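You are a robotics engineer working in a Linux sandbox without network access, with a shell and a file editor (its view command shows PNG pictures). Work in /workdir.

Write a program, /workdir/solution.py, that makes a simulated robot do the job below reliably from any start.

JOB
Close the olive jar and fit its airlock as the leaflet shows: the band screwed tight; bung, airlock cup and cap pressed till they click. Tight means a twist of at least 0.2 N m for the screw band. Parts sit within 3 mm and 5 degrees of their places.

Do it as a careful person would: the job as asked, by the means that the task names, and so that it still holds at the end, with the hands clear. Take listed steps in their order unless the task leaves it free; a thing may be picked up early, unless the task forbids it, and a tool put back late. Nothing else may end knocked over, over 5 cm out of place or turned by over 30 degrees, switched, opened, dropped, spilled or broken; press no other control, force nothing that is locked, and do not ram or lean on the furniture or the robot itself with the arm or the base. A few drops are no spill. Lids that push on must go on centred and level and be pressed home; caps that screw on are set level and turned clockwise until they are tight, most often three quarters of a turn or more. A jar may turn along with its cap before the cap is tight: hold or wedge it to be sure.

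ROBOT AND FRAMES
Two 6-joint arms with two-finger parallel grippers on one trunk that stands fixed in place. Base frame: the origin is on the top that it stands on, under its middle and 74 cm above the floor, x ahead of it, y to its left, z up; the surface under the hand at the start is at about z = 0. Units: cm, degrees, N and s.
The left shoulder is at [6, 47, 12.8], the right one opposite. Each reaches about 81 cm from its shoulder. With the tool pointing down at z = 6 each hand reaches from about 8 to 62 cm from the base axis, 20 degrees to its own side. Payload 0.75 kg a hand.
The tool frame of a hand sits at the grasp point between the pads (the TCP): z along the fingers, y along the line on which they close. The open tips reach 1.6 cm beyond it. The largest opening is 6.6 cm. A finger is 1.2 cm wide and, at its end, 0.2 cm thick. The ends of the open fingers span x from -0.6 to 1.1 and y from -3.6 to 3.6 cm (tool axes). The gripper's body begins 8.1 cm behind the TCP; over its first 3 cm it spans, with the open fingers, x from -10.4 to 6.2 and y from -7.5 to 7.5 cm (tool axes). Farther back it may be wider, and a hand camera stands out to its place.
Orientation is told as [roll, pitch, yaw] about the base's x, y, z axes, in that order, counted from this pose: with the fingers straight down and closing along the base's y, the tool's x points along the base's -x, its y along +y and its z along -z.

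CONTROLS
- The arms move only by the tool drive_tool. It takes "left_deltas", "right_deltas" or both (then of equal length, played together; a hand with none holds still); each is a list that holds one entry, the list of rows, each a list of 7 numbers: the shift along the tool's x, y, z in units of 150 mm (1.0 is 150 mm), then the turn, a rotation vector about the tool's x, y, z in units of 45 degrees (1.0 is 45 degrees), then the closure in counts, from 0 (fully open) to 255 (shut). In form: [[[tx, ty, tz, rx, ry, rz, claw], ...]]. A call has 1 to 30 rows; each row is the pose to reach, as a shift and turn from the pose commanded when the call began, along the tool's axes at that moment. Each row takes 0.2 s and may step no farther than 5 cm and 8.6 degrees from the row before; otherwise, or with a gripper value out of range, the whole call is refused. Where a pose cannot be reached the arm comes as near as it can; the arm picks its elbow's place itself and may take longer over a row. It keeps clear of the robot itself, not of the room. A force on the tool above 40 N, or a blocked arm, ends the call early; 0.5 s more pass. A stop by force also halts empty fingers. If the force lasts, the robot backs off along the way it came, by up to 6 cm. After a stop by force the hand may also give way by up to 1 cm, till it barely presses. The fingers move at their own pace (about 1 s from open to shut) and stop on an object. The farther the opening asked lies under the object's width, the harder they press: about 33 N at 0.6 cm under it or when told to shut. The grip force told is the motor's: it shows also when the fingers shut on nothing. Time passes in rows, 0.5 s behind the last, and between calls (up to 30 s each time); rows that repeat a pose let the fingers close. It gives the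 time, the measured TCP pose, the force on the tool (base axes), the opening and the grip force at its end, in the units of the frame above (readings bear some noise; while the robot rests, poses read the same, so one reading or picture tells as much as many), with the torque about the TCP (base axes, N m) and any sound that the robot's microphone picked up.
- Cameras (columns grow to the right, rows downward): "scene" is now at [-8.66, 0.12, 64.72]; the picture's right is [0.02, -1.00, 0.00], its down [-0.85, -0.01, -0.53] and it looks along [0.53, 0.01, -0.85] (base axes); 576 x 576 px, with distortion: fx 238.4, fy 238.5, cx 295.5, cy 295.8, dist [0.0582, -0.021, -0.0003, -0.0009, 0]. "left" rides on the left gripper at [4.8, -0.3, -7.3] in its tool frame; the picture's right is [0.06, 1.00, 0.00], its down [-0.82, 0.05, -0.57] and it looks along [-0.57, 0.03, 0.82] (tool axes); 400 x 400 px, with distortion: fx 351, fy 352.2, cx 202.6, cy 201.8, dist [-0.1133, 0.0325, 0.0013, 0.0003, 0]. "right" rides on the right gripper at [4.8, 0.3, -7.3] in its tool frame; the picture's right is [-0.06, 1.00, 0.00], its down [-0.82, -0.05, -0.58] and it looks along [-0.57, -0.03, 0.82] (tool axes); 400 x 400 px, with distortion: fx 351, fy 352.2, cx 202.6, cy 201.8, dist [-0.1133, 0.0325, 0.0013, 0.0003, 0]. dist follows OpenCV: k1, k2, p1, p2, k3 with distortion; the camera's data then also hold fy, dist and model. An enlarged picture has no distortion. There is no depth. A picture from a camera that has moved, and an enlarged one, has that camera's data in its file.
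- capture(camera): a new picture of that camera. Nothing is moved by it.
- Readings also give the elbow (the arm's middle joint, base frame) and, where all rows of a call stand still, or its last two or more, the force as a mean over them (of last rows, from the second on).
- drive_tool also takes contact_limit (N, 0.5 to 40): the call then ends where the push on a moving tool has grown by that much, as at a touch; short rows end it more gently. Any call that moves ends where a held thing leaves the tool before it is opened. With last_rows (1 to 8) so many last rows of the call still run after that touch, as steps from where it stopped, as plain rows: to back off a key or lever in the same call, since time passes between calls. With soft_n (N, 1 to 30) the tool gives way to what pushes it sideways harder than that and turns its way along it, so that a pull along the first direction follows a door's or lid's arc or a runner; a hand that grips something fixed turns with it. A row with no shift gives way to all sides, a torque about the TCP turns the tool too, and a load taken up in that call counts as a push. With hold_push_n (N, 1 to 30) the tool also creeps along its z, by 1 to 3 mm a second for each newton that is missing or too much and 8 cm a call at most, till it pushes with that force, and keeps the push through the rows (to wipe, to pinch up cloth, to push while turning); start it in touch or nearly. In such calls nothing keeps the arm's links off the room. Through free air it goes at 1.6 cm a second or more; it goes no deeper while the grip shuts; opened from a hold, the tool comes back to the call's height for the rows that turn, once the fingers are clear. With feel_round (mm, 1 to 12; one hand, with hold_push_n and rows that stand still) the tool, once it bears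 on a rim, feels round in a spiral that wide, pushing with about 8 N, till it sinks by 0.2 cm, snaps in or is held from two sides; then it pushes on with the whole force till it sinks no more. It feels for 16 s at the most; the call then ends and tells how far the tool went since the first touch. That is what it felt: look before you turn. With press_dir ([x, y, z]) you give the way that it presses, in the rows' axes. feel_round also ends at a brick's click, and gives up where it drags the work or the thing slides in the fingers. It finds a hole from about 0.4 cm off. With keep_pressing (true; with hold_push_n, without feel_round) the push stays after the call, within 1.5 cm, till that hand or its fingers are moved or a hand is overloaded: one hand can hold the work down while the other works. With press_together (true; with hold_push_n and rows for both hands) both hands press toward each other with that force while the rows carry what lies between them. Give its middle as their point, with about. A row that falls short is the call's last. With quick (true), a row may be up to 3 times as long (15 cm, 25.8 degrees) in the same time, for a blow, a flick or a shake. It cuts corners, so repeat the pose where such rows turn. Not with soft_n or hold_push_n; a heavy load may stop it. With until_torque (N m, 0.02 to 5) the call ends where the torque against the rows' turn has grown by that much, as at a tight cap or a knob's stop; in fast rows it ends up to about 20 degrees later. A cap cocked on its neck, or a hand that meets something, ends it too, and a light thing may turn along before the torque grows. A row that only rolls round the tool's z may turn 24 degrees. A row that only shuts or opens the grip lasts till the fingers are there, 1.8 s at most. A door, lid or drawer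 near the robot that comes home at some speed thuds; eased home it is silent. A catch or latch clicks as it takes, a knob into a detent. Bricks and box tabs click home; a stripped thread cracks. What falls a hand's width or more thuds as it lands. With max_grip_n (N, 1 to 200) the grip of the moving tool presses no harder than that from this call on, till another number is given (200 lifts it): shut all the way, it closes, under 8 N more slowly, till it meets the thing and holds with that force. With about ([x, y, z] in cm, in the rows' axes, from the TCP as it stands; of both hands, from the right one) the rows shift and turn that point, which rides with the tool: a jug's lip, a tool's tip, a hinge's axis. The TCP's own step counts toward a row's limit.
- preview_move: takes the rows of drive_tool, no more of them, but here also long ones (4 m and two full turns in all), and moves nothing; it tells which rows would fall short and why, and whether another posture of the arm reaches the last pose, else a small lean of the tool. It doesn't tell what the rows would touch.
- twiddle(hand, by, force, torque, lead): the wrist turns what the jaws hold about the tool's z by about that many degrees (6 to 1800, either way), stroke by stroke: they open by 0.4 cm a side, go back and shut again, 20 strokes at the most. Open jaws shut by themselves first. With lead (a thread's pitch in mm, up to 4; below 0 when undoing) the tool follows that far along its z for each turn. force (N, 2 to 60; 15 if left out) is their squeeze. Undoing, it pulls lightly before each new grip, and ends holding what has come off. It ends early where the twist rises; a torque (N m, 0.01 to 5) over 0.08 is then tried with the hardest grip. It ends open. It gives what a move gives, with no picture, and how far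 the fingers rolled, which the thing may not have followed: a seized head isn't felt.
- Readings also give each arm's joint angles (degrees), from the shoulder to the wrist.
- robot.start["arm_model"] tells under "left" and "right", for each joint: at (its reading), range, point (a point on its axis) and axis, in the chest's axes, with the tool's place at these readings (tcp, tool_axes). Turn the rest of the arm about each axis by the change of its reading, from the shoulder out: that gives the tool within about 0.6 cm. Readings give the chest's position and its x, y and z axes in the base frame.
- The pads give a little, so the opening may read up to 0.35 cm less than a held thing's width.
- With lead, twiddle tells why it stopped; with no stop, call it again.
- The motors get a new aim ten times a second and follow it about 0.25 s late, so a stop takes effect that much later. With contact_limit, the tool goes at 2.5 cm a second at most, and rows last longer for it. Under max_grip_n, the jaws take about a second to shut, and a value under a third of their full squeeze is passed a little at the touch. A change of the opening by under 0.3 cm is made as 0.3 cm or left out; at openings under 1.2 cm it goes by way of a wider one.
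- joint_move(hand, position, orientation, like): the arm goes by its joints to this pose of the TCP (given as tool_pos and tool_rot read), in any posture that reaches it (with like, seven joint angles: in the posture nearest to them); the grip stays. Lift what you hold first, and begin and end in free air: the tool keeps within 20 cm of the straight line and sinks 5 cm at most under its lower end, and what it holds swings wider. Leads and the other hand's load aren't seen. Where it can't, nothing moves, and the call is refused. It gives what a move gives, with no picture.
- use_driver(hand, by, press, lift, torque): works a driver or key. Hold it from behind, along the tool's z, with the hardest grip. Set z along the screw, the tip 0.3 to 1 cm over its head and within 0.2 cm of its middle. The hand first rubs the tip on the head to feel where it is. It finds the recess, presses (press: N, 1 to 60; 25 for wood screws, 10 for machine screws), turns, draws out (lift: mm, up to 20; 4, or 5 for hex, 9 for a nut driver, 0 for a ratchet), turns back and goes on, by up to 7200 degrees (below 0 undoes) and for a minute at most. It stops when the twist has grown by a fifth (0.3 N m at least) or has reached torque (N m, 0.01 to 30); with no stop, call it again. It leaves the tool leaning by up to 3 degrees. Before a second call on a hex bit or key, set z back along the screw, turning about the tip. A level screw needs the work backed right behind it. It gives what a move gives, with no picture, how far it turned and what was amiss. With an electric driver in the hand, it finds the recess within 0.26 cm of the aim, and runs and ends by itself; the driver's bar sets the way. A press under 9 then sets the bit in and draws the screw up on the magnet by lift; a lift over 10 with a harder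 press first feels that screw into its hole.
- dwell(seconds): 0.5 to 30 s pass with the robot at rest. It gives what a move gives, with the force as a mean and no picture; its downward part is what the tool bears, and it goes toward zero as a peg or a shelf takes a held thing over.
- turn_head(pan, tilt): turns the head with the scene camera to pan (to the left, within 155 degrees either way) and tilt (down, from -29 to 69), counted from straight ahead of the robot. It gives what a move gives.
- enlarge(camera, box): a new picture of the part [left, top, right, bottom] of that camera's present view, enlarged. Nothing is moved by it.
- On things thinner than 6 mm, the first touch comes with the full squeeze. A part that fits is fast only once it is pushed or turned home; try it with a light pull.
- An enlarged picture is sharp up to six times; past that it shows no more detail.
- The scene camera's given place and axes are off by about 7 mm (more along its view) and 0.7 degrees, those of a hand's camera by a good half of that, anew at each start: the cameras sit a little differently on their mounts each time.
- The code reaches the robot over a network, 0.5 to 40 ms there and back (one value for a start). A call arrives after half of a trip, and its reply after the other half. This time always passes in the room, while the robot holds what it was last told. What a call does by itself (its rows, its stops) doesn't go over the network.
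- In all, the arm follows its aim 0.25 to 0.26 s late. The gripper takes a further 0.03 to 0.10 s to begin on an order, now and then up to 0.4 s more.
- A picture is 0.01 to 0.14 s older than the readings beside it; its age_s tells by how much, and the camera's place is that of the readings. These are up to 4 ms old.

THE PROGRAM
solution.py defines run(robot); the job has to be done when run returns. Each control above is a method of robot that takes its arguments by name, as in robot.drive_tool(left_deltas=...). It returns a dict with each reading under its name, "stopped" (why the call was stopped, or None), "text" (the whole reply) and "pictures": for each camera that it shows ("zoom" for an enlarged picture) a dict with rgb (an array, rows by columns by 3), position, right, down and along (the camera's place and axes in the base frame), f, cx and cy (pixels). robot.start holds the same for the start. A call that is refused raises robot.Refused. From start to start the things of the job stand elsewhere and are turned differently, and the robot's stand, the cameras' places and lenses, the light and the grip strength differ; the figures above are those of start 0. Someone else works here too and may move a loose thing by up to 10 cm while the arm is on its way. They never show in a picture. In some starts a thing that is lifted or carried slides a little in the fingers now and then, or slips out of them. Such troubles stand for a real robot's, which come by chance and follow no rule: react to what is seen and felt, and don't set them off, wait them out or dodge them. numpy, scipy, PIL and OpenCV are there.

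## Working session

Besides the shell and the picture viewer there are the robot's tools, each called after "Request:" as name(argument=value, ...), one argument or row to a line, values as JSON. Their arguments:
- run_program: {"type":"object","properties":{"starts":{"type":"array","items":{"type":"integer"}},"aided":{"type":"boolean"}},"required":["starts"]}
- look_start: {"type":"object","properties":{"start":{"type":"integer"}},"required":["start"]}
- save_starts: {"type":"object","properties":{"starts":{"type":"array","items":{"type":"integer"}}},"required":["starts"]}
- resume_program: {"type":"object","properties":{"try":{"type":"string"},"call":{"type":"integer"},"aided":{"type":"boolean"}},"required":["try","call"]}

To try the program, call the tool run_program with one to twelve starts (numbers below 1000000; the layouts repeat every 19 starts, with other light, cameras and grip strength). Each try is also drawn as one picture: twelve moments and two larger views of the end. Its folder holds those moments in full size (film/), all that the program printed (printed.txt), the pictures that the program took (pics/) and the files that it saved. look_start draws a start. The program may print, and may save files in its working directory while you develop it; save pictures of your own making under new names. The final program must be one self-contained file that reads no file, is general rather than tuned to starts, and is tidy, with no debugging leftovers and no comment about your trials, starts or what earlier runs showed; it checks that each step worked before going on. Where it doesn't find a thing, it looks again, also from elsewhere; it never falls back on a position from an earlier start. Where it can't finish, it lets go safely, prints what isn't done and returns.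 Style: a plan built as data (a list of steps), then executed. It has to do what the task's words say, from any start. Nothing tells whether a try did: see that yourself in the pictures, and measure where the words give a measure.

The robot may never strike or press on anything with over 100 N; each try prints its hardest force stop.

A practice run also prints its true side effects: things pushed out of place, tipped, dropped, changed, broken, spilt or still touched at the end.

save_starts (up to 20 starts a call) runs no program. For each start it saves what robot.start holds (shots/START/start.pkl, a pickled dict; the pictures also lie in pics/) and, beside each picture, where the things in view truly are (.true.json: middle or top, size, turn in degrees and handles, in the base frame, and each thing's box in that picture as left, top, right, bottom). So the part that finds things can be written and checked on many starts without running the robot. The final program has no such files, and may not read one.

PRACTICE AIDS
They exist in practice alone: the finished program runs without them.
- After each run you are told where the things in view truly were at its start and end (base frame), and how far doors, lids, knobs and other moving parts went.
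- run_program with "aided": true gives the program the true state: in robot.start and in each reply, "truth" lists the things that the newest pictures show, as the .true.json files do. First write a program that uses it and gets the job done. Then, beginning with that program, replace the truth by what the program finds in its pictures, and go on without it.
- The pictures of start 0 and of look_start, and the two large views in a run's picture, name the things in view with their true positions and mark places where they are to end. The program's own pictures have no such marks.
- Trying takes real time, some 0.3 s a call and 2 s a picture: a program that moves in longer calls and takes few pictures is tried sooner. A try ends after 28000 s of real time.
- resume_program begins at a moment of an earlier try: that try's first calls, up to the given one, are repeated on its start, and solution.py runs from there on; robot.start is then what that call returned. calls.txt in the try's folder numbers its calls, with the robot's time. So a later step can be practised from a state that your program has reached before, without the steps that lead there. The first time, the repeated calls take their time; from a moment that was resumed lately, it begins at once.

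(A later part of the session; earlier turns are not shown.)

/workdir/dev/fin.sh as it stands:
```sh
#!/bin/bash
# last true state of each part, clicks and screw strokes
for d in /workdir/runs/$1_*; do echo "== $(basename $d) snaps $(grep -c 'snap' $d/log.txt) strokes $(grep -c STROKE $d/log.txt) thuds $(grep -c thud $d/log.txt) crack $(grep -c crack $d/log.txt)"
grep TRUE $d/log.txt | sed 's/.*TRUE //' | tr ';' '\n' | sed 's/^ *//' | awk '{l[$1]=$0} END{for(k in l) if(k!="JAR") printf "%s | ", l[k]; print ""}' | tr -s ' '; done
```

Request:
run_program(
  starts=[79,80,81,82,84,85,86,87,88,90,91,92],
  aided=true,
)

```text
start 79: the program ran to its end; ended at 769 s after 412 calls; force stops 0; side effects: none; picture: runs/068_start79/film.png
truly, at the start (base frame, cm): olive jar middle [30.0, 2.2, 8.3], turned 95.0 degrees; stoneware weight middle [27.4, 18.5, 1.3], turned -40.0 degrees; rubber seal middle [18.6, 24.5, 0.4], turned 110.0 degrees; lid with a hole middle [10.9, 8.9, 1.1], turned 177.0 degrees; airlock float middle [17.8, 3.7, 1.7], turned -43.0 degrees; screw band middle [22.5, 35.8, 0.9], turned -10.0 degrees; rubber bung middle [23.0, -27.5, 1.3], turned 99.0 degrees; airlock cup middle [7.6, -15.1, 1.8], turned 94.0 degrees; airlock cap middle [23.4, -20.8, 0.6], turned -115.0 degrees; airlock holder middle [20.5, -11.0, 1.1], turned -90.0 degrees; leaflet middle [47.2, 36.7, 13.3], turned -103.0 degrees
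truly, at the end (base frame, cm): olive jar middle [30.0, 2.2, 8.3], turned 95.0 degrees; stoneware weight middle [29.9, 2.2, 14.4], turned 149.0 degrees; lid with a hole middle [29.8, 2.3, 17.2], turned -163.0 degrees; screw band middle [30.0, 2.2, 16.2], turned 138.0 degrees; rubber bung middle [29.8, 2.3, 18.4], turned 90.0 degrees; airlock cup middle [29.8, 2.3, 21.4], turned -130.0 degrees; airlock cap middle [29.8, 2.3, 24.6], turned 163.0 degrees; leaflet middle [47.2, 36.7, 13.3], turned -103.0 degrees
put weight: the weight is not where it was expected
done

start 80: the program ran to its end; ended at 863 s after 469 calls; force stops 0; side effects: none; picture: runs/068_start80/film.png
truly, at the start (base frame, cm): olive jar middle [24.5, 10.4, 8.3], turned 9.0 degrees; stoneware weight middle [24.0, 27.7, 1.3], turned 175.0 degrees; rubber seal middle [9.1, 25.2, 0.4], turned -80.0 degrees; lid with a hole middle [38.2, 8.9, 1.1], turned 15.0 degrees; airlock float middle [13.2, -20.2, 1.7], turned -71.0 degrees; screw band middle [28.1, 36.6, 0.9], turned 87.0 degrees; rubber bung middle [15.6, -10.1, 1.3], turned 3.0 degrees; airlock cup middle [35.4, -18.6, 1.8], turned -22.0 degrees; airlock cap middle [23.3, -32.5, 0.6], turned 102.0 degrees; airlock holder middle [30.5, -6.0, 1.1], turned -90.0 degrees; leaflet middle [56.2, 28.3, 13.3], turned -91.0 degrees
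truly, at the end (base frame, cm): olive jar middle [24.5, 10.5, 8.3], turned 8.0 degrees; stoneware weight middle [24.4, 10.6, 14.4], turned 144.0 degrees; lid with a hole middle [24.4, 10.7, 17.2], turned 71.0 degrees; screw band middle [24.5, 10.5, 16.2], turned -139.0 degrees; rubber bung middle [24.4, 10.7, 18.4], turned 9.0 degrees; airlock cup middle [24.4, 10.7, 21.4], turned -110.0 degrees; airlock cap middle [24.4, 10.7, 24.6], turned 152.0 degrees; leaflet middle [56.2, 28.3, 13.3], turned -91.0 degrees
put lid: the lid is not where it was expected
done

start 81: the program ran to its end; ended at 1263 s after 656 calls; force stops 0; side effects: none; picture: runs/068_start81/film.png
truly, at the start (base frame, cm): olive jar middle [16.9, 6.6, 8.3], turned -31.0 degrees; stoneware weight middle [40.6, 13.2, 1.3], turned 30.0 degrees; rubber seal middle [20.3, 27.2, 0.4], turned 82.0 degrees; lid with a hole middle [43.3, -3.9, 1.1], turned -56.0 degrees; airlock float middle [22.7, -12.2, 1.7], turned -126.0 degrees; screw band middle [39.2, 32.7, 0.9], turned 96.0 degrees; rubber bung middle [25.5, -5.7, 1.3], turned 70.0 degrees; airlock cup middle [3.8, -15.4, 1.8], turned 140.0 degrees; airlock cap middle [43.4, -22.5, 0.6], turned 39.0 degrees; airlock holder middle [30.5, -16.0, 1.1], turned -90.0 degrees; leaflet middle [61.4, 16.5, 13.3], turned -82.0 degrees
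truly, at the end (base frame, cm): olive jar middle [16.9, 6.7, 8.3], turned -32.0 degrees; lid with a hole middle [16.7, 6.6, 17.2], turned -30.0 degrees; screw band middle [16.9, 6.7, 16.2], turned -126.0 degrees; rubber bung middle [16.7, 6.6, 18.4], turned 53.0 degrees; airlock cup middle [16.7, 6.6, 21.4], turned -175.0 degrees; airlock cap middle [16.7, 6.6, 24.6], turned 94.0 degrees; airlock holder middle [30.5, -16.0, 1.1], turned -90.0 degrees
put cup: the cup is not where it was expected
put cup: the right hand has lost what it held
put cup: no grasp can seat the cup
put cup: the cup is nowhere to be seen
put cup: the right hand has lost what it held
done

start 82: the program ran to its end; ended at 790 s after 413 calls; force stops 0; side effects: none; picture: runs/068_start82/film.png
truly, at the start (base frame, cm): olive jar middle [23.5, 3.2, 8.3], turned -113.0 degrees; stoneware weight middle [42.1, 39.9, 1.3], turned -113.0 degrees; rubber seal middle [11.4, 26.7, 0.4], turned -106.0 degrees; lid with a hole middle [32.7, 18.8, 1.1], turned 166.0 degrees; airlock float middle [41.5, -31.8, 1.7], turned -125.0 degrees; screw band middle [32.8, 35.4, 0.9], turned 73.0 degrees; rubber bung middle [11.9, 10.2, 1.3], turned -87.0 degrees; airlock cup middle [43.9, -12.3, 1.8], turned -148.0 degrees; airlock cap middle [38.1, -1.0, 0.6], turned -75.0 degrees; airlock holder middle [35.5, -11.0, 1.1], turned -90.0 degrees; leaflet middle [63.8, 22.2, 13.3], turned -81.0 degrees
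truly, at the end (base frame, cm): olive jar middle [23.6, 3.3, 8.3], turned -112.0 degrees; stoneware weight middle [23.6, 3.2, 14.4], turned -140.0 degrees; lid with a hole middle [23.5, 3.4, 17.2], turned 147.0 degrees; screw band middle [23.6, 3.3, 16.2], turned -161.0 degrees; airlock cup middle [23.5, 3.4, 21.4], turned -129.0 degrees; airlock cap middle [23.5, 3.4, 24.6], turned -24.0 degrees
done

start 84: the program ran to its end; ended at 1014 s after 535 calls; force stops 0; side effects: none; picture: runs/068_start84/film.png
truly, at the start (base frame, cm): olive jar middle [27.6, -8.0, 8.3], turned -98.0 degrees; stoneware weight middle [12.9, 2.6, 1.3], turned 97.0 degrees; rubber seal middle [38.6, 0.2, 0.4], turned -93.0 degrees; lid with a hole middle [14.3, 29.9, 1.1], turned -12.0 degrees; airlock float middle [26.2, -34.2, 1.7], turned 27.0 degrees; screw band middle [38.4, 15.5, 0.9], turned 5.0 degrees; rubber bung middle [37.5, -32.8, 1.3], turned 27.0 degrees; airlock cup middle [45.3, -8.3, 1.8], turned 167.0 degrees; airlock cap middle [18.8, -21.5, 0.6], turned -34.0 degrees; airlock holder middle [35.5, -21.0, 1.1], turned -90.0 degrees
truly, at the end (base frame, cm): olive jar middle [27.2, -8.3, 8.3], turned -100.0 degrees; stoneware weight middle [27.1, -8.4, 14.4], turned 15.0 degrees; lid with a hole middle [27.1, -8.3, 17.2], turned -168.0 degrees; screw band middle [27.2, -8.3, 16.2], turned 138.0 degrees; rubber bung middle [27.1, -8.3, 18.4], turned 50.0 degrees; airlock cup middle [27.1, -8.3, 21.4], turned 120.0 degrees; airlock cap middle [27.1, -8.3, 24.6], turned -47.0 degrees; airlock holder middle [35.5, -21.0, 1.1], turned -90.0 degrees
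put seal: the jar is not where it was expected
put cup: the left arm does not reach its goal
done

start 85: the program ran to its end; ended at 804 s after 438 calls; force stops 0; side effects: none; picture: runs/068_start85/film.png
truly, at the start (base frame, cm): olive jar middle [30.5, 10.1, 8.3], turned 67.0 degrees; stoneware weight middle [7.1, 28.3, 1.3], turned -146.0 degrees; rubber seal middle [37.9, 44.1, 0.4], turned 174.0 degrees; lid with a hole middle [36.5, 34.3, 1.1], turned -101.0 degrees; airlock float middle [41.1, 2.3, 1.7], turned 166.0 degrees; screw band middle [21.4, 31.7, 0.9], turned -154.0 degrees; rubber bung middle [37.7, 21.2, 1.3], turned -176.0 degrees; airlock cup middle [19.3, -6.1, 1.8], turned 166.0 degrees; airlock cap middle [30.0, -27.2, 0.6], turned -10.0 degrees; leaflet middle [59.9, 38.5, 13.3], turned -97.0 degrees; airlock holder middle [30.5, -6.0, 1.1], turned -90.0 degrees
truly, at the end (base frame, cm): olive jar middle [29.8, 11.0, 8.3], turned 55.0 degrees; stoneware weight middle [29.7, 11.1, 14.4], turned -126.0 degrees; rubber seal middle [29.8, 10.9, 16.3], turned 116.0 degrees; lid with a hole middle [29.7, 10.9, 17.2], turned -144.0 degrees; screw band middle [29.8, 11.0, 16.2], turned -14.0 degrees; rubber bung middle [29.7, 10.9, 18.4], turned -169.0 degrees; airlock cup middle [29.7, 10.9, 21.4], turned -126.0 degrees; airlock cap middle [29.7, 10.9, 24.6], turned 50.0 degrees; leaflet middle [59.9, 38.5, 13.3], turned -97.0 degrees
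done

start 86: the program ran to its end; ended at 880 s after 480 calls; force stops 0; side effects: none; picture: runs/068_start86/film.png
truly, at the start (base frame, cm): olive jar middle [19.6, -4.5, 8.3], turned -38.0 degrees; stoneware weight middle [31.6, 6.3, 1.3], turned 93.0 degrees; rubber seal middle [37.8, -15.9, 0.4], turned 16.0 degrees; lid with a hole middle [7.3, -18.0, 1.1], turned 111.0 degrees; airlock float middle [32.7, -35.2, 1.7], turned 36.0 degrees; screw band middle [20.4, 24.1, 0.9], turned -84.0 degrees; rubber bung middle [13.8, -28.1, 1.3], turned -131.0 degrees; airlock cup middle [1.8, -32.0, 1.8], turned -53.0 degrees; airlock cap middle [24.1, -30.6, 0.6], turned 20.0 degrees; airlock holder middle [25.5, -21.0, 1.1], turned -90.0 degrees; leaflet middle [53.0, 23.1, 13.3], turned -83.0 degrees
truly, at the end (base frame, cm): olive jar middle [19.5, -4.5, 8.3], turned -38.0 degrees; lid with a hole middle [19.5, -4.6, 17.2], turned 93.0 degrees; screw band middle [19.5, -4.5, 16.2], turned -72.0 degrees; rubber bung middle [19.5, -4.6, 18.4], turned 137.0 degrees; airlock cup middle [19.5, -4.6, 21.4], turned -124.0 degrees; airlock cap middle [19.5, -4.6, 24.6], turned 51.0 degrees; airlock holder middle [25.5, -21.0, 1.1], turned -90.0 degrees; leaflet middle [53.0, 23.1, 13.3], turned -83.0 degrees
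done

start 87: the program ran to its end; ended at 821 s after 436 calls; force stops 0; side effects: none; picture: runs/068_start87/film.png
truly, at the start (base frame, cm): olive jar middle [27.9, -6.1, 8.3], turned -101.0 degrees; stoneware weight middle [14.6, -19.1, 1.3], turned -106.0 degrees; rubber seal middle [27.0, 30.2, 0.4], turned -1.0 degrees; lid with a hole middle [39.1, 15.9, 1.1], turned 92.0 degrees; airlock float middle [7.2, -20.1, 1.7], turned 162.0 degrees; screw band middle [40.0, -2.3, 0.9], turned -165.0 degrees; rubber bung middle [53.2, -34.3, 1.3], turned 44.0 degrees; airlock cup middle [48.6, -15.3, 1.8], turned -63.0 degrees; airlock cap middle [22.1, -27.8, 0.6], turned -99.0 degrees; airlock holder middle [35.5, -21.0, 1.1], turned -90.0 degrees
truly, at the end (base frame, cm): olive jar middle [27.8, -6.7, 8.3], turned -109.0 degrees; stoneware weight middle [27.7, -6.8, 14.4], turned -126.0 degrees; rubber seal middle [27.8, -6.8, 16.3], turned -55.0 degrees; lid with a hole middle [27.7, -6.8, 17.2], turned 63.0 degrees; screw band middle [27.8, -6.7, 16.2], turned 36.0 degrees; rubber bung middle [27.7, -6.8, 18.4], turned 87.0 degrees; airlock cup middle [27.7, -6.8, 21.4], turned -156.0 degrees; airlock cap middle [27.7, -6.8, 24.6], turned -85.0 degrees; airlock holder middle [35.5, -21.0, 1.1], turned -90.0 degrees
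put seal: the seal is not where it was expected
done

start 88: the program ran to its end; ended at 841 s after 463 calls; force stops 0; side effects: none; picture: runs/068_start88/film.png
truly, at the start (base frame, cm): olive jar middle [17.8, -7.1, 8.3], turned 103.0 degrees; stoneware weight middle [37.3, 16.2, 1.3], turned 114.0 degrees; rubber seal middle [19.3, 27.6, 0.4], turned -94.0 degrees; lid with a hole middle [24.3, 7.6, 1.1], turned 14.0 degrees; airlock float middle [24.7, -32.5, 1.7], turned -137.0 degrees; screw band middle [32.4, 28.3, 0.9], turned -179.0 degrees; rubber bung middle [29.8, 17.8, 1.3], turned 160.0 degrees; airlock cup middle [46.5, -13.2, 1.8], turned -154.0 degrees; airlock cap middle [43.2, -2.9, 0.6], turned 141.0 degrees; airlock holder middle [35.5, -11.0, 1.1], turned -90.0 degrees; leaflet middle [61.5, 22.4, 13.3], turned -84.0 degrees
truly, at the end (base frame, cm): olive jar middle [17.9, -7.3, 8.3], turned 101.0 degrees; lid with a hole middle [17.7, -7.3, 17.2], turned 43.0 degrees; screw band middle [17.9, -7.3, 16.2], turned 146.0 degrees; rubber bung middle [17.7, -7.3, 18.4], turned 126.0 degrees; airlock cup middle [17.7, -7.3, 21.4], turned -109.0 degrees; airlock cap middle [17.7, -7.3, 24.6], turned 171.0 degrees; airlock holder middle [35.5, -11.0, 1.1], turned -90.0 degrees
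done

start 90: the program ran to its end; ended at 868 s after 442 calls; force stops 0; side effects: none; picture: runs/068_start90/film.png
truly, at the start (base frame, cm): olive jar middle [21.8, 5.1, 8.3], turned -43.0 degrees; stoneware weight middle [43.2, 28.3, 1.3], turned -103.0 degrees; rubber seal middle [4.0, 32.7, 0.4], turned 42.0 degrees; lid with a hole middle [8.6, 10.5, 1.1], turned 178.0 degrees; airlock float middle [27.5, -23.7, 1.7], turned 172.0 degrees; screw band middle [43.7, 12.1, 0.9], turned 83.0 degrees; rubber bung middle [35.5, 0.1, 1.3], turned -24.0 degrees; airlock cup middle [48.6, -7.1, 1.8], turned 79.0 degrees; airlock cap middle [14.0, -16.6, 0.6], turned 103.0 degrees; airlock holder middle [30.5, -11.0, 1.1], turned -90.0 degrees; leaflet middle [60.6, 23.7, 13.3], turned -87.0 degrees
truly, at the end (base frame, cm): olive jar middle [21.8, 5.0, 8.3], turned -43.0 degrees; lid with a hole middle [21.7, 5.0, 17.2], turned -177.0 degrees; airlock float middle [21.7, 5.0, 22.1], turned 17.0 degrees; screw band middle [21.8, 5.0, 16.2], turned -117.0 degrees; rubber bung middle [21.7, 5.0, 18.4], turned 44.0 degrees; airlock cup middle [21.7, 5.0, 21.4], turned -99.0 degrees; airlock cap middle [21.7, 5.0, 24.6], turned 123.0 degrees; leaflet middle [60.6, 23.7, 13.3], turned -87.0 degrees
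put seal: the seal is not where it was expected
put cup: the right hand has lost what it held
done

start 91: the program ran to its end; ended at 804 s after 433 calls; force stops 0; side effects: none; picture: runs/068_start91/film.png
truly, at the start (base frame, cm): olive jar middle [30.4, -3.0, 8.3], turned -150.0 degrees; stoneware weight middle [17.9, 6.8, 1.3], turned 53.0 degrees; rubber seal middle [31.3, 9.8, 0.4], turned -83.0 degrees; lid with a hole middle [48.5, -15.6, 1.1], turned 140.0 degrees; airlock float middle [19.7, -14.2, 1.7], turned -104.0 degrees; screw band middle [15.2, 19.0, 0.9], turned 57.0 degrees; rubber bung middle [42.8, 6.6, 1.3], turned 146.0 degrees; airlock cup middle [28.8, -42.5, 1.8], turned -51.0 degrees; airlock cap middle [12.4, -11.8, 0.6], turned 42.0 degrees; airlock holder middle [35.5, -21.0, 1.1], turned -90.0 degrees; leaflet middle [67.1, 17.5, 13.3], turned -83.0 degrees
truly, at the end (base frame, cm): olive jar middle [30.4, -3.0, 8.3], turned -150.0 degrees; lid with a hole middle [30.3, -3.0, 17.2], turned 164.0 degrees; screw band middle [30.4, -3.0, 16.2], turned 79.0 degrees; rubber bung middle [30.3, -3.0, 18.4], turned 180.0 degrees; airlock cup middle [30.3, -3.0, 21.4], turned -108.0 degrees; airlock cap middle [30.3, -3.0, 24.6], turned -129.0 degrees; airlock holder middle [35.5, -21.0, 1.1], turned -90.0 degrees
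put cap: the cap does not go into its place
done

start 92: the program ran to its end; ended at 878 s after 481 calls; force stops 0; side effects: none; picture: runs/068_start92/film.png
truly, at the start (base frame, cm): olive jar middle [25.4, 5.2, 8.3], turned -68.0 degrees; stoneware weight middle [9.1, -7.2, 1.3], turned 123.0 degrees; rubber seal middle [21.9, 27.1, 0.4], turned -94.0 degrees; lid with a hole middle [39.3, 4.2, 1.1], turned 176.0 degrees; airlock float middle [26.3, -7.4, 1.7], turned -73.0 degrees; screw band middle [32.9, 35.1, 0.9], turned -68.0 degrees; rubber bung middle [9.8, 4.2, 1.3], turned 146.0 degrees; airlock cup middle [18.8, -18.3, 1.8], turned 115.0 degrees; airlock cap middle [28.9, -39.8, 0.6], turned -92.0 degrees; airlock holder middle [30.5, -16.0, 1.1], turned -90.0 degrees; leaflet middle [58.8, 28.1, 13.3], turned -81.0 degrees
truly, at the end (base frame, cm): olive jar middle [25.4, 5.2, 8.3], turned -69.0 degrees; stoneware weight middle [25.4, 5.2, 14.4], turned -125.0 degrees; rubber seal middle [25.4, 5.3, 16.3], turned -109.0 degrees; lid with a hole middle [25.4, 5.3, 17.2], turned -124.0 degrees; airlock float middle [25.5, 5.1, 22.1], turned -18.0 degrees; screw band middle [25.4, 5.2, 16.2], turned 78.0 degrees; rubber bung middle [25.4, 5.3, 18.4], turned -169.0 degrees; airlock cup middle [25.4, 5.3, 21.4], turned -112.0 degrees; airlock cap middle [25.4, 5.3, 24.6], turned 110.0 degrees; leaflet middle [58.8, 28.1, 13.3], turned -81.0 degrees; airlock holder middle [30.5, -16.0, 1.1], turned -90.0 degrees
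done
```

```bash
cd /workdir; dev/fin.sh 068; echo; grep -v "fit#" runs/068_start81/log.txt | sed -n '/put cup/,/click cup/p' | cut -c1-220
```

```text
== 068_start79 snaps 3 strokes 7 thuds 0 crack 0
bung [-0.2 0.1 18.4] tilt 0 | cap [-0.2 0. 24.7] tilt 0 | weight [-0.1 0. 14.4] tilt 0 | lid [-0.2 0.1 17.2] tilt 0 | cup [-0.2 0.1 21.4] tilt 0 | band [ 0. 0. 16.2] tilt 0 yaw 138.0 | seal [-0.1 0.1 16.3] tilt 0 | float [-0.1 0. 22.1] tilt 0 | 
== 068_start80 snaps 3 strokes 7 thuds 0 crack 0
bung [-0.1 0.2 18.4] tilt 0 | cap [-0.1 0.2 24.7] tilt 0 | weight [-0.1 0.1 14.4] tilt 0 | lid [-0.1 0.2 17.2] tilt 0 | cup [-0.1 0.2 21.4] tilt 0 | band [ 0. 0. 16.2] tilt 0 yaw -139.0 | seal [ 0. 0.1 16.3] tilt 0 | float [ 0. 0. 22.1] tilt 0 | 
== 068_start81 snaps 3 strokes 7 thuds 0 crack 0
bung [-0.2 -0.1 18.4] tilt 0 | cap [-0.2 -0.1 24.7] tilt 0 | weight [-0.1 0. 14.4] tilt 0 | lid [-0.2 -0.1 17.2] tilt 0 | cup [-0.2 0. 21.4] tilt 0 | band [ 0. 0. 16.2] tilt 0 yaw -126.0 | seal [-0.1 0. 16.3] tilt 0 | float [-0.2 0.1 22.1] tilt 0 | 
== 068_start82 snaps 3 strokes 7 thuds 0 crack 0
bung [-0.1 0.1 18.4] tilt 0 | cap [-0.1 0.1 24.7] tilt 0 | weight [ 0. -0.1 14.4] tilt 0 | lid [-0.1 0.1 17.2] tilt 0 | cup [-0.1 0.1 21.4] tilt 0 | band [ 0. 0. 16.2] tilt 0 yaw -161.0 | seal [-0.1 0. 16.3] tilt 0 | float [-0.2 0.1 22.1] tilt 0 | 
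== 068_start84 snaps 3 strokes 7 thuds 0 crack 0
bung [-0.1 0. 18.4] tilt 0 | cap [-0.1 0. 24.7] tilt 0 | weight [-0.1 -0.1 14.4] tilt 0 | lid [-0.1 0. 17.2] tilt 0 | cup [-0.1 0. 21.4] tilt 0 | band [ 0. 0. 16.2] tilt 0 yaw 138.0 | seal [ 0. -0.1 16.3] tilt 0 | float [-0.1 0. 22.1] tilt 0 | 
== 068_start85 snaps 3 strokes 7 thuds 0 crack 0
bung [-0.1 -0.1 18.4] tilt 0 | cap [-0.1 0. 24.7] tilt 0 | weight [-0.1 0.1 14.4] tilt 0 | lid [-0.1 -0.1 17.2] tilt 0 | cup [-0.1 -0.1 21.4] tilt 0 | band [ 0. 0. 16.2] tilt 0 yaw -14.0 | seal [ 0. -0.1 16.3] tilt 0 | float [-0.1 -0.1 22.1] tilt 0 | 
== 068_start86 snaps 3 strokes 7 thuds 0 crack 0
bung [ 0. -0.1 18.4] tilt 0 | cap [ 0. 0. 24.7] tilt 0 | weight [-0.1 0.1 14.4] tilt 0 | lid [ 0. -0.1 17.2] tilt 0 | cup [ 0. -0.1 21.4] tilt 0 | band [ 0. 0. 16.2] tilt 0 yaw -72.0 | seal [-0.1 -0.1 16.3] tilt 0 | float [ 0. 0. 22.1] tilt 0 | 
== 068_start87 snaps 3 strokes 7 thuds 0 crack 0
bung [-0.1 -0.1 18.4] tilt 0 | cap [-0.1 -0.1 24.7] tilt 0 | weight [-0.1 -0.1 14.4] tilt 0 | lid [-0.1 -0.1 17.2] tilt 0 | cup [-0.1 -0.1 21.4] tilt 0 | band [ 0. 0. 16.2] tilt 0 yaw 36.0 | seal [ 0. -0.1 16.3] tilt 0 | float [ 0. 0.1 22.1] tilt 0 | 
== 068_start88 snaps 3 strokes 7 thuds 0 crack 0
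bung [-0.2 0. 18.4] tilt 0 | cap [-0.2 0. 24.7] tilt 0 | weight [-0.1 0.1 14.4] tilt 0 | lid [-0.2 0. 17.2] tilt 0 | cup [-0.2 0. 21.4] tilt 0 | band [ 0. 0. 16.2] tilt 0 yaw 146.0 | seal [-0.1 0. 16.3] tilt 0 | float [-0.2 0. 22.1] tilt 0 | 
== 068_start90 snaps 3 strokes 7 thuds 0 crack 0
bung [-0.1 0. 18.4] tilt 0 | cap [-0.1 0. 24.7] tilt 0 | weight [-0.1 0. 14.4] tilt 0 | lid [-0.1 0. 17.2] tilt 0 | cup [-0.1 0. 21.4] tilt 0 | band [ 0. 0. 16.2] tilt 0 yaw -117.0 | seal [-0.1 0.1 16.3] tilt 0 | float [-0.1 0. 22.1] tilt 0 | 
== 068_start91 snaps 3 strokes 7 thuds 0 crack 0
bung [-0.1 0. 18.4] tilt 0 | cap [-0.1 0. 24.7] tilt 0 | weight [ 0. 0.1 14.4] tilt 0 | lid [-0.1 0. 17.2] tilt 0 | cup [-0.1 0. 21.4] tilt 0 | band [ 0. 0. 16.2] tilt 0 yaw 79.0 | seal [-0.1 0. 16.3] tilt 0 | float [ 0. 0.1 22.1] tilt 0 | 
== 068_start92 snaps 3 strokes 7 thuds 0 crack 0
bung [ 0. 0.1 18.4] tilt 0 | cap [ 0. 0.1 24.7] tilt 0 | weight [ 0. 0. 14.4] tilt 0 | lid [ 0. 0.1 17.2] tilt 0 | cup [ 0. 0.1 21.4] tilt 0 | band [ 0. 0. 16.2] tilt 0 yaw 78.0 | seal [ 0. 0.1 16.3] tilt 0 | float [ 0.1 -0.1 22.1] tilt 0 | 

[323 603] put cup
[323 603] take left cup
[326 615]    TRUE bung [-0.2 -0.1 18.4] tilt 0
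[328 620] TROUBLE the cup is not where it was expected
[328 620] start_afresh 8
[333 631]    TRUE band [ 0.   0.  16.2] tilt 0 yaw -127.0
[336 631] SURVEY jar[16.68  6.52]s0:0.82 float[ 22.37 -12.36]s0:0.97 cap[ 43.05 -22.54]s0:0.96 fix 142
[336 631] put cup
[343 648] relay
[343 648] take right cup
[353 667] set_down right cup
[356 674] STOP stopped in row 7 (right hand): the force on the tool changed by as much as was asked; the commanded pose now lies on the row's line, as far along as the tool got
[358 677] take right cup
[372 698] approach right cup
[373 699] STOP stopped in row 1 (right hand): the held thing left the tool; the commanded pose is now the measured one
[373 699] TROUBLE the right hand has lost what it held
[373 699] start_afresh 8
[381 706] SURVEY jar[16.73  6.54]s0:0.81 float[ 22.37 -12.36]s0:0.97 cap[ 43.05 -22.54]s0:0.96 fix 142
[381 706] put cup
[381 706] in_place cup
[381 706] come_over cup
[387 723] GAUGE cup free [ 0.27  0.09 -0.22] slant 2.9 sup 0.00 w 6.4
[395 739] relay
[395 739] take right cup
[397 743] take right cup
[399 749] relay
[399 749] take right cup
[401 756] relay
[401 756] take right cup
[403 763] relay
[403 763] take right cup
[405 769] relay
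[405 769] take right cup
[407 776] relay
[407 776] take right cup
[409 782] TROUBLE no grasp can seat the cup
[409 782] start_afresh 8
[417 793] SURVEY jar[16.72  6.54]s0:0.83 float[ 22.38 -12.36]s0:0.97 cap[ 43.05 -22.54]s0:0.96 fix 142
[417 793] put cup
[417 793] in_place cup
[417 793] come_over cup
[423 809] GAUGE cup free [ 0.16  0.17 -0.02] slant 2.5 sup 0.00 w 6.4
[453 878] TROUBLE the cup is nowhere to be seen
[453 878] start_afresh 8
[461 884] SURVEY jar[16.76  6.56]s0:0.85 float[ 22.37 -12.36]s0:0.97 cap[ 43.05 -22.54]s0:0.96 fix 142
[461 884] put cup
[461 884] in_place cup
[461 884] come_over cup
[467 902] GAUGE cup free [ 0.11  0.03 -0.02] slant 0.9 sup 0.00 w 6.4
[475 917] relay
[475 917] take right cup
[485 934] set_down right cup
[488 945] STOP stopped in row 9 (right hand): the force on the tool changed by as much as was asked; the commanded pose now lies on the row's line, as far along as the tool got
[490 948] take right cup
[502 971] STOP stopped in row 4 (right hand): the held thing left the tool; the commanded pose is now the measured one
[502 971] TROUBLE the right hand has lost what it held
[502 971] start_afresh 8
[510 978] SURVEY jar[16.72  6.54]s0:0.81 float[ 22.37 -12.36]s0:0.97 cap[ 43.05 -22.54]s0:0.96 cup[ 11.47 -16.68]s90:0.91 fix 142
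[510 978] put cup
[510 978] relay
[510 978] take right cup
[520 1010] set_down right cup
[523 1017] STOP stopped in row 7 (right hand): the force on the tool changed by as much as was asked; the commanded pose now lies on the row's line, as far along as the tool got
[525 1020] take right cup
[535 1036] approach right cup
[537 1042]    TRUE cup [ 2.1 -9.5 26.1] tilt 5
[537 1042] align right cup
[540 1048]    TRUE cup [ 0.  -1.8 23.9] tilt 1
[544 1055]    TRUE cup [ 0.   0.  23.6] tilt 1
[546 1058]    TRUE cup [-0.2  0.  23.7] tilt 1
[547 1061] bear 2.17 0.0 went [ 0.14  0.19 -0.72] F [1.0, -0.2, 13.1]
[548 1061]    TRUE cup [-0.2  0.4 23. ] tilt 7
[548 1061] GAUGE cup held [-0.07 -0.23  1.68] slant 9.9 sup 0.76 w 3.5
[550 1067] align right cup
[553 1072]    TRUE band [ 0.   0.  16.2] tilt 0 yaw -126.0; cup [-0.9 -1.8 23.3] tilt 2
[558 1084]    TRUE cup [ 0.  -0.2 23.6] tilt 1
[561 1093]    TRUE cup [-0.2 -0.2 23.6] tilt 3
[562 1098] bear 2.07 0.0 went [ 0.1  -0.02 -1.76] F [0.1, -0.3, 3.5]
[563 1098]    TRUE cup [-0.2 -0.2 21.7] tilt 3
[563 1098] GAUGE cup held [0.11 0.23 0.48] slant 2.9 sup 0.75 w 3.5
[566 1106] in_place cup
[566 1106] come_over cup
[569 1115]    TRUE lid [-0.2 -0.1 17.2] tilt 0; cup [-0.2  0.  21.5] tilt 0
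[573 1120]    TRUE bung [-0.2 -0.1 18.4] tilt 0
[573 1120] GAUGE cup free [ 0.13 -0.01  0.01] slant 1.2 sup 0.98 w 6.4
[573 1120] click cup
```

```bash
cd /workdir; grep -v "fit#" runs/068_start91/log.txt | sed -n '/put cap/,$p' | cut -c1-220; grep -B12 -A1 TROUBLE runs/068_start84/log.txt | cut -c1-200
```

```text
[357 675] put cap
[357 675] take right cap
[361 683]    TRUE band [ 0.   0.  16.2] tilt 0 yaw 79.0
[365 688] approach right cap
[367 693]    TRUE cap [ 1.4 -3.9 33.9] tilt 7
[367 693] align right cap
[370 698]    TRUE cap [-0.2 -0.1 27.1] tilt 1
[372 700]    TRUE cap [ 0.   0.2 26.6] tilt 1
[373 703] bear 1.98 3.0 went [ 0.11  0.18 -2.09] F [1.1, -0.4, 3.3]
[374 703]    TRUE weight [ 0.   0.1 14.4] tilt 0; cap [ 0.   0.3 25.2] tilt 23
[374 703] GAUGE cap held [-0.03 -0.    0.65] slant 21.0 sup 0.98 w 4.12
[376 707] TROUBLE the cap does not go into its place
[376 707] start_afresh 12
[379 708]    TRUE cup [-0.1  0.  21.4] tilt 0; cap [-0.6 -0.9 29.9] tilt 19
[379 708] set_down right cap
[383 720] STOP stopped in row 4 (right hand): the force on the tool changed by as much as was asked; the commanded pose now lies on the row's line, as far along as the tool got
[384 722] STOP stopped in row 5 (right hand): the force on the tool changed by as much as was asked; the commanded pose now lies on the row's line, as far along as the tool got
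[389 728]    TRUE bung [-0.1  0.  18.4] tilt 0
[391 728] SURVEY jar[29.69 -2.3 ]s0:0.83 cap[ 14.02 -14.43]s0:0.95 fix 142
[391 728] put cap
[391 728] take right cap
[399 749] approach right cap
[401 753]    TRUE cap [ 1.4 -4.  33.8] tilt 4
[401 753] align right cap
[404 758]    TRUE cap [-0.2  0.  27.2] tilt 1
[408 765]    TRUE cap [ 0.   0.2 26.5] tilt 1
[409 768] bear 2.09 3.0 went [-0.08  0.06 -2.37] F [1.5, 2.5, 7.0]
[410 768]    TRUE float [ 0.   0.1 22.1] tilt 0; cap [-0.1  0.  24.7] tilt 0
[410 768] GAUGE cap held [-0.1 -0.1  0.2] slant 2.4 sup 1.00 w 4.1
[413 772] in_place cap
[413 772] come_over cap
[415 774]    TRUE lid [-0.1  0.  17.2] tilt 0
[415 774] GAUGE cap free [-0.09 -0.09  0.37] slant 1.0 sup 0.94 w 5.08
[415 774] click cap
[415 774] come_over cap
[416 776] press right 2.5 8.0
[421 784]    TRUE band [ 0.   0.  16.2] tilt 0 yaw 79.0
[426 793] TEXT heard: snap
[426 793] bear 1.62 8.0 went [-0.04  0.05 -1.45] F [6.2, 8.5, 15.3]
[39 78] take left seal
[42 91]   fit#22 seal moved [ 0.48 -0.34  0.48] turn [-1.52 -1.32  0.  ] at [38.78 -0.46  0.48] sup 0.95 fill 0.98 
[44 94]   fit#23 seal moved [ 0.1   0.04 -0.02] turn [ 0.11 -0.02  0.  ] at [38.73 -0.25  0.36] sup 0.98 fill 0.88 
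[48 98]   fit#24 seal moved [-0.01 -0.06  0.  ] turn [-0.37  0.14  0.02] at [38.27  0.08  2.75] sup 0.96 fill 0.80 
[48 98] approach left seal
[50 103]    TRUE seal [-6.   2.5 25.6] tilt 2
[50 103]   fit#25 seal moved [ 0.01 -0.02  0.02] turn [-0.13  0.14 -0.  ] at [21.54 -6.04 25.52] sup 0.99 fill 0.92 
[50 103]   fit#26 jar moved [-0.19 -1.94 -0.7 ] turn [-3.76  0.04  0.  ] at [ 27.94 -10.3   -0.66] sup 0.60 fill 0.85 rel [-6.42  2.54  0.06]
[50 103] align left seal
[53 108]    TRUE seal [ 0.4 -0.2 17.1] tilt 4
[53 108]   fit#27 seal moved [-0.    0.   -0.02] turn [-0.01 -0.22 -0.  ] at [28.04 -8.54 16.98] sup 0.95 fill 0.90 
[53 108]   fit#28 jar moved [-0.09 -0.17 -0.14] turn [ 0.19 -2.58  0.  ] at [28.61 -8.57 -1.09] sup 0.45 fill 0.71 rel [0.25 0.09 0.02]
[53 108] TROUBLE the jar is not where it was expected
[53 108] start_afresh 1
--
[356 708]   fit#198 cup moved [ 0.07 -0.12 -0.01] turn [5.45 2.76 0.01] at [27.05 -8.5  19.23] sup 0.65 fill 1.00 rel [ 0.8  -1.67 -0.09]
[356 708]   fit#199 cup moved [ 0.06 -0.1  -0.02] turn [5.92 2.94 0.01] at [27.03 -8.45 19.23] sup 0.64 fill 0.99 rel [ 0.87 -1.87 -0.1 ]
[356 708]   fit#200 cup moved [-0.13  0.36  0.02] turn [1.82 1.03 0.07] at [26.78 -7.8  19.37] sup 0.76 fill 0.99 rel [ 2.04 -5.11 -0.59]
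[356 708]   fit#201 cup moved [0.07 1.77 0.57] turn [ 1.9  -0.96  0.39] at [27.46 -7.28 19.8 ] sup 0.31 fill 0.93 rel [-2.43  2.26 -0.44]
[356 708]   fit#202 cup moved [-0.15  0.37  0.1 ] turn [-6.56 -2.32  0.09] at [26.79 -7.85 19.45] sup 0.60 fill 0.99 rel [ 2.49 -6.25 -0.97]
[356 708]   fit#203 cup moved [-0.85 -0.24  0.24] turn [0.54 0.09 0.06] at [26.65 -9.81 19.6 ] sup 0.28 fill 0.93 rel [-2.72  8.97 -1.93]
[356 708]   fit#204 cup moved [-0.01  0.01  0.11] turn [-0.96 -0.32  0.04] at [26.66 -7.5  19.9 ] sup 0.28 fill 0.97 rel [  4.75 -12.23  -4.16]
[356 708]   fit#205 cup moved [-0.13  0.13  0.  ] turn [-1.86  1.18 -1.53] at [ 27.42 -10.01  19.69] sup 0.24 fill 0.92 rel [-4.33 13.55 -4.89]
[356 708]   fit#206 bung moved [0.01 0.04 0.04] turn [-0.14  0.01  0.  ] at [27.08 -8.58  0.66] sup 0.74 fill 0.66 rel [-0.3   0.73  0.  ]
[356 708] GAUGE cup held [-0.29  0.77  0.85] slant 14.5 sup 0.76 w 3.51
[358 713] align left cup
[359 714] TEXT left hand out of reach, approached as far as the arm can: row 3 (row 3: the arm can't take that pose from this posture; short by 1.0 cm and 4.0 degrees)
[359 714] TROUBLE the left arm does not reach its goal
[359 714] start_afresh 8
```

```bash
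cd /workdir; sed -n '/^\[381 706\] put cup/,/^\[409 782\] TROUBLE/p' runs/068_start81/log.txt | cut -c1-170 | head -70; sed -n '/^\[467 902/,/^\[485/p' runs/068_start81/log.txt | cut -c1-170 | tail -22
```

```text
[381 706] put cup
[381 706] in_place cup
[381 706] come_over cup
[383 718]   fit#194 bung+cup moved [-0.16  1.45  0.51] turn [-0.   -0.01  0.  ] at [17.42  7.31  0.31] sup 0.26 fill 0.19 
[383 718]   fit#195 bung+cup moved [ 0.17  0.04 -0.18] turn [ 0. -0.  0.] at [17.75  5.9  -0.37] sup 0.28 fill 0.01 
[383 718]   fit#196 bung moved [0.12 0.13 0.09] turn [ 0.   -0.01  0.  ] at [17.71  5.99 -0.11] sup 0.91 fill 0.83 
[386 723]   fit#197 bung+cup moved [ 0.19  0.09 -0.05] turn [ 0.  0. -0.] at [17.89  6.08 -0.15] sup 0.12 fill 0.03 
[386 723]   fit#198 bung+cup moved [ 0.11 -0.22 -0.47] turn [ 0. -0.  0.] at [17.82  5.77 -0.57] sup 0.11 fill 0.02 
[386 723]   fit#199 bung moved [-0.02  0.03  0.04] turn [ 0. -0.  0.] at [17.69  6.02 -0.06] sup 0.99 fill 0.79 
[387 723]   fit#200 cup moved [ 0.12 -0.01 -0.23] turn [ 1.52 -2.47  0.  ] at [17.95  6.1  17.61] sup 0.13 fill 0.03 rel [-1.03 -0.55 -0.02]
[387 723]   fit#201 cup moved [ 0.19 -0.09 -0.41] turn [ 1.11 -0.63  0.  ] at [17.92  6.   17.43] sup 0.16 fill 0.03 rel [-0.42 -0.32 -0.  ]
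[387 723]   fit#202 cup moved [-0.17  0.68 -0.46] turn [ 1.79  0.95 -0.  ] at [17.46  6.81 19.18] sup 0.09 fill 0.03 rel [ 0.55 -1.39 -0.01]
[387 723]   fit#203 cup moved [ 1.13  0.53 -0.05] turn [ 0.38 -0.23 -0.08] at [18.84  7.77 19.81] sup 0.10 fill 0.03 rel [-1.23 -8.67 -1.24]
[387 723]   fit#204 cup moved [-0.02  0.02 -0.08] turn [ 1.58  0.38 -0.57] at [16.45  6.14 19.77] sup 0.10 fill 0.01 rel [ 8.14 -0.7  -1.25]
[387 723]   fit#205 cup moved [ 0.04 -0.03 -0.09] turn [-0.24 -0.49  0.18] at [17.76  4.77 19.76] sup 0.12 fill 0.02 rel [-0.26  8.1  -1.23]
[387 723]   fit#206 cup moved [ 0.25  0.72 -0.22] turn [0.93 0.29 0.34] at [19.12  6.8  19.62] sup 0.35 fill 0.03 rel [-8.07 -1.12 -1.16]
[387 723]   fit#207 bung moved [ 0.03 -0.04  0.04] turn [ 0.03 -0.    0.  ] at [17.72  5.99 -0.03] sup 0.12 fill 0.87 rel [0.24 0.12 0.  ]
[387 723] GAUGE cup free [ 0.27  0.09 -0.22] slant 2.9 sup 0.00 w 6.4
[395 739] relay
[395 739] take right cup
[397 743]   fit#211 cup moved [-1.08 -0.83 -0.23] turn [ 0.28  0.47 -8.28] at [ -5.79 -32.88   1.6 ] sup 0.90 fill 0.98 
[397 743]   fit#212 cup moved [-0.  0.  0.] turn [ 0.03  0.04 -0.01] at [ -5.79 -32.88   1.61] sup 0.90 fill 0.97 
[397 743]   fit#213 cup moved [-0.  0.  0.] turn [-4.33 -5.33 -0.01] at [ -5.79 -32.88   1.61] sup 0.90 fill 0.97 
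[397 743]   fit#214 cup moved [ 0.07 -0.05 -0.15] turn [-1.27 -1.46  0.6 ] at [ -5.72 -32.99   0.9 ] sup 0.73 fill 0.97 
[397 743]   fit#215 cup moved [ 1.43 -1.16  0.  ] turn [-0.15 -0.19 -0.07] at [  1.08 -38.47   1.62] sup 0.90 fill 0.97 
[397 743]   fit#216 cup moved [ 1.43 -1.16  0.  ] turn [ 4.17  5.12 -0.07] at [  1.09 -38.47   1.63] sup 0.90 fill 0.97 
[397 743]   fit#217 cup moved [ 1.43 -1.16 -0.  ] turn [-4.47 -5.5  -0.07] at [  1.08 -38.47   1.6 ] sup 0.90 fill 0.97 
[397 743] take right cup
[399 749]   fit#218 cup moved [ 0.55 -0.02 -0.26] turn [-0.22 -0.27  0.17] at [  1.64 -38.48   1.57] sup 0.78 fill 0.94 
[399 749]   fit#219 cup moved [-0. -0.  0.] turn [-0. -0.  0.] at [  1.64 -38.48   1.57] sup 0.78 fill 0.94 
[399 749]   fit#220 cup moved [ 0.01 -0.01  0.  ] turn [ 0.12  0.07 -0.38] at [  1.62 -38.5    1.99] sup 0.75 fill 0.94 
[399 749]   fit#221 cup moved [ 0.04 -0.02 -0.09] turn [-3.13 -3.88  0.1 ] at [  1.68 -38.5    1.35] sup 0.77 fill 0.94 
[399 749]   fit#222 cup moved [-1.39  1.14 -0.11] turn [-0.28 -0.35  0.01] at [ -5.21 -32.93   1.43] sup 0.94 fill 0.97 
[399 749]   fit#223 cup moved [-1.39  1.14 -0.11] turn [-4.67 -5.77  0.01] at [ -5.21 -32.93   1.43] sup 0.94 fill 0.97 
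[399 749]   fit#224 cup moved [-1.4   1.15 -0.2 ] turn [ 0.77  0.92 -0.21] at [ -5.2  -32.92   1.01] sup 0.85 fill 0.97 
[399 749] relay
[399 749] take right cup
[401 756]   fit#225 cup moved [-0.42  0.08 -0.21] turn [ 0.39  0.48 -0.1 ] at [ -5.63 -32.85   1.63] sup 0.93 fill 0.98 
[401 756]   fit#226 cup moved [ 0. -0. -0.] turn [-0. -0.  0.] at [ -5.63 -32.85   1.63] sup 0.93 fill 0.98 
[401 756]   fit#227 cup moved [-0.  0.  0.] turn [-4.36 -5.37  0.  ] at [ -5.63 -32.85   1.64] sup 0.94 fill 0.97 
[401 756]   fit#228 cup moved [ 0.08 -0.05 -0.12] turn [-1.32 -1.63  0.01] at [ -5.52 -32.92   0.96] sup 0.72 fill 0.97 
[401 756]   fit#229 cup moved [ 1.43 -1.16 -0.  ] turn [-0.16 -0.2  -0.13] at [  1.25 -38.44   1.64] sup 0.89 fill 0.97 
[401 756]   fit#230 cup moved [ 1.43 -1.16  0.  ] turn [ 4.13  5.06 -0.14] at [  1.25 -38.44   1.66] sup 0.88 fill 0.97 
[401 756]   fit#231 cup moved [ 1.43 -1.16 -0.01] turn [-4.5  -5.52 -0.12] at [  1.25 -38.44   1.63] sup 0.89 fill 0.97 
[401 756] relay
[401 756] take right cup
[403 763]   fit#232 cup moved [ 0.39 -0.02 -0.28] turn [-0.97 -1.19 -0.  ] at [  1.64 -38.46   1.62] sup 0.83 fill 0.93 
[403 763]   fit#233 cup moved [ 0. -0. -0.] turn [-0.02 -0.03 -0.01] at [  1.64 -38.46   1.62] sup 0.83 fill 0.93 
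[403 763]   fit#234 cup moved [ 0. -0. -0.] turn [ 4.29  5.26 -0.02] at [  1.64 -38.46   1.63] sup 0.84 fill 0.93 
[403 763]   fit#235 cup moved [-0.06  0.04  0.03] turn [-2.17 -2.69  0.23] at [  1.59 -38.4    1.44] sup 0.77 fill 0.93 
[403 763]   fit#236 cup moved [-1.43  1.16 -0.06] turn [-0.97 -1.19  0.06] at [ -5.23 -32.86   1.46] sup 0.96 fill 0.97 
[403 763]   fit#237 cup moved [-1.44  1.16 -0.12] turn [-3.01 -3.68 -0.07] at [ -5.23 -32.86   1.63] sup 0.85 fill 0.98 
[403 763]   fit#238 cup moved [-1.43  1.16 -0.06] turn [3.42 4.2  0.06] at [ -5.23 -32.86   1.46] sup 0.96 fill 0.97 
[403 763] relay
[403 763] take right cup
[405 769]   fit#239 cup moved [-0.4   0.   -0.21] turn [0.33 0.41 0.08] at [ -5.63 -32.86   1.63] sup 0.93 fill 0.97 
[405 769]   fit#240 cup moved [-0.  0.  0.] turn [ 0.04  0.04 -0.  ] at [ -5.63 -32.86   1.63] sup 0.92 fill 0.97 
[405 769]   fit#241 cup moved [-0.  0.  0.] turn [-4.32 -5.33  0.  ] at [ -5.63 -32.86   1.64] sup 0.91 fill 0.97 
[405 769]   fit#242 cup moved [ 0. -0.  0.] turn [ 4.38  5.4  -0.  ] at [ -5.62 -32.86   1.63] sup 0.93 fill 0.97 
[405 769]   fit#243 cup moved [ 1.43 -1.16  0.  ] turn [-0.27 -0.33 -0.18] at [  1.25 -38.45   1.66] sup 0.89 fill 0.97 
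[405 769]   fit#244 cup moved [ 1.43 -1.16  0.01] turn [ 4.03  4.92 -0.2 ] at [  1.25 -38.46   1.67] sup 0.90 fill 0.97 
[405 769]   fit#245 cup moved [ 1.43 -1.17  0.09] turn [-3.21 -4.    0.23] at [  1.26 -38.44   1.6 ] sup 0.75 fill 0.95 
[405 769] relay
[405 769] take right cup
[407 776]   fit#246 cup moved [ 0.36  0.04 -0.28] turn [-1.06 -1.3   0.07] at [  1.62 -38.41   1.62] sup 0.82 fill 0.93 
[407 776]   fit#247 cup moved [ 0. -0.  0.] turn [-0.04 -0.05 -0.01] at [  1.62 -38.41   1.63] sup 0.82 fill 0.93 
[407 776]   fit#248 cup moved [ 0. -0. -0.] turn [ 4.3   5.27 -0.02] at [  1.62 -38.41   1.63] sup 0.82 fill 0.93 
[407 776]   fit#249 cup moved [-0.06  0.04  0.03] turn [-1.99 -2.48  0.23] at [  1.56 -38.35   1.42] sup 0.75 fill 0.93 
[407 776]   fit#250 cup moved [-1.43  1.16 -0.06] turn [-1.13 -1.39  0.1 ] at [ -5.26 -32.82   1.45] sup 0.97 fill 0.97 
[407 776]   fit#251 cup moved [-1.44  1.16 -0.16] turn [-2.73 -3.31 -0.14] at [ -5.25 -32.82   1.63] sup 0.85 fill 0.98 
[467 902]   fit#299 cup moved [ 0.05  0.03 -0.02] turn [ 0.01 -0.95  0.  ] at [17.78  6.04 17.79] sup 0.13 fill 0.02 rel [-0.4  -0.04 -0.  ]
[467 902]   fit#300 cup moved [0.06 0.07 0.05] turn [ 0.4  -1.82  0.  ] at [17.84  6.1  17.86] sup 0.13 fill 0.03 rel [-0.74 -0.22 -0.01]
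[467 902]   fit#301 cup moved [-0.37  0.73 -0.13] turn [ 1.75 -0.48  0.  ] at [17.33  6.85 19.48] sup 0.09 fill 0.02 rel [ 0.18 -1.44 -0.01]
[467 902]   fit#302 cup moved [ 1.13  0.23 -0.23] turn [ 0.71 -0.64 -0.23] at [18.84  7.48 19.6 ] sup 0.12 fill 0.02 rel [-1.41 -8.43 -1.27]
[467 902]   fit#303 cup moved [-0.21  1.15 -0.11] turn [ 0.32 -0.92 -0.12] at [16.31  7.18 19.69] sup 0.16 fill 0.03 rel [ 7.83 -1.29 -1.09]
[467 902]   fit#304 cup moved [-0.21 -0.11 -0.31] turn [-0.85  0.59 -0.21] at [17.42  4.65 19.53] sup 0.15 fill 0.02 rel [ 0.47  8.34 -1.29]
[467 902]   fit#305 cup moved [-0.07  0.21  0.42] turn [0.71 0.14 0.26] at [18.8   6.27 20.24] sup 0.35 fill 0.03 rel [-8.03 -0.53 -1.21]
[467 902]   fit#306 bung moved [0. 0. 0.] turn [0. 0. 0.] at [17.67  6.01 -0.09] sup 0.00 fill 0.00 rel [0.11 0.03 0.  ]
[467 902] GAUGE cup free [ 0.11  0.03 -0.02] slant 0.9 sup 0.00 w 6.4
[475 917] relay
[475 917] take right cup
[477 922]   fit#310 cup moved [-1.06 -0.86 -0.24] turn [ 0.19  0.32 -8.11] at [ -5.77 -32.91   1.58] sup 0.90 fill 0.98 
[477 922]   fit#311 cup moved [ 0.  0. -0.] turn [-0.01 -0.01 -0.01] at [ -5.77 -32.9    1.58] sup 0.90 fill 0.98 
[477 922]   fit#312 cup moved [-0.    0.    0.01] turn [-4.25 -5.23 -0.01] at [ -5.77 -32.9    1.6 ] sup 0.90 fill 0.98 
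[477 922]   fit#313 cup moved [ 0.   -0.   -0.01] turn [ 4.27  5.26 -0.  ] at [ -5.77 -32.91   1.56] sup 0.90 fill 0.98 
[477 922]   fit#314 cup moved [ 1.43 -1.16  0.  ] turn [-0.49 -0.6  -0.08] at [  1.1  -38.49   1.63] sup 0.87 fill 0.97 
[477 922]   fit#315 cup moved [ 1.43 -1.16  0.  ] turn [ 3.57  4.38 -0.1 ] at [  1.11 -38.5    1.66] sup 0.92 fill 0.97 
[477 922]   fit#316 cup moved [ 1.42 -1.15 -0.  ] turn [-4.53 -5.57 -0.07] at [  1.1  -38.49   1.59] sup 0.86 fill 0.97 
[479 926]   fit#317 cup moved [ 0.16  0.03 -0.1 ] turn [ 0.08  0.1  -1.12] at [ -5.55 -32.84   1.46] sup 0.90 fill 0.99 
[481 928]   fit#318 cup moved [ 0.04  0.01 -0.  ] turn [0.01 0.01 0.02] at [ -5.51 -32.84   1.45] sup 0.88 fill 0.98 
[485 934]   fit#319 cup moved [-0.32  0.36 -1.16] turn [10.27 12.3   0.5 ] at [ -5.45 -33.01   5.72] sup 0.57 fill 0.97 
```

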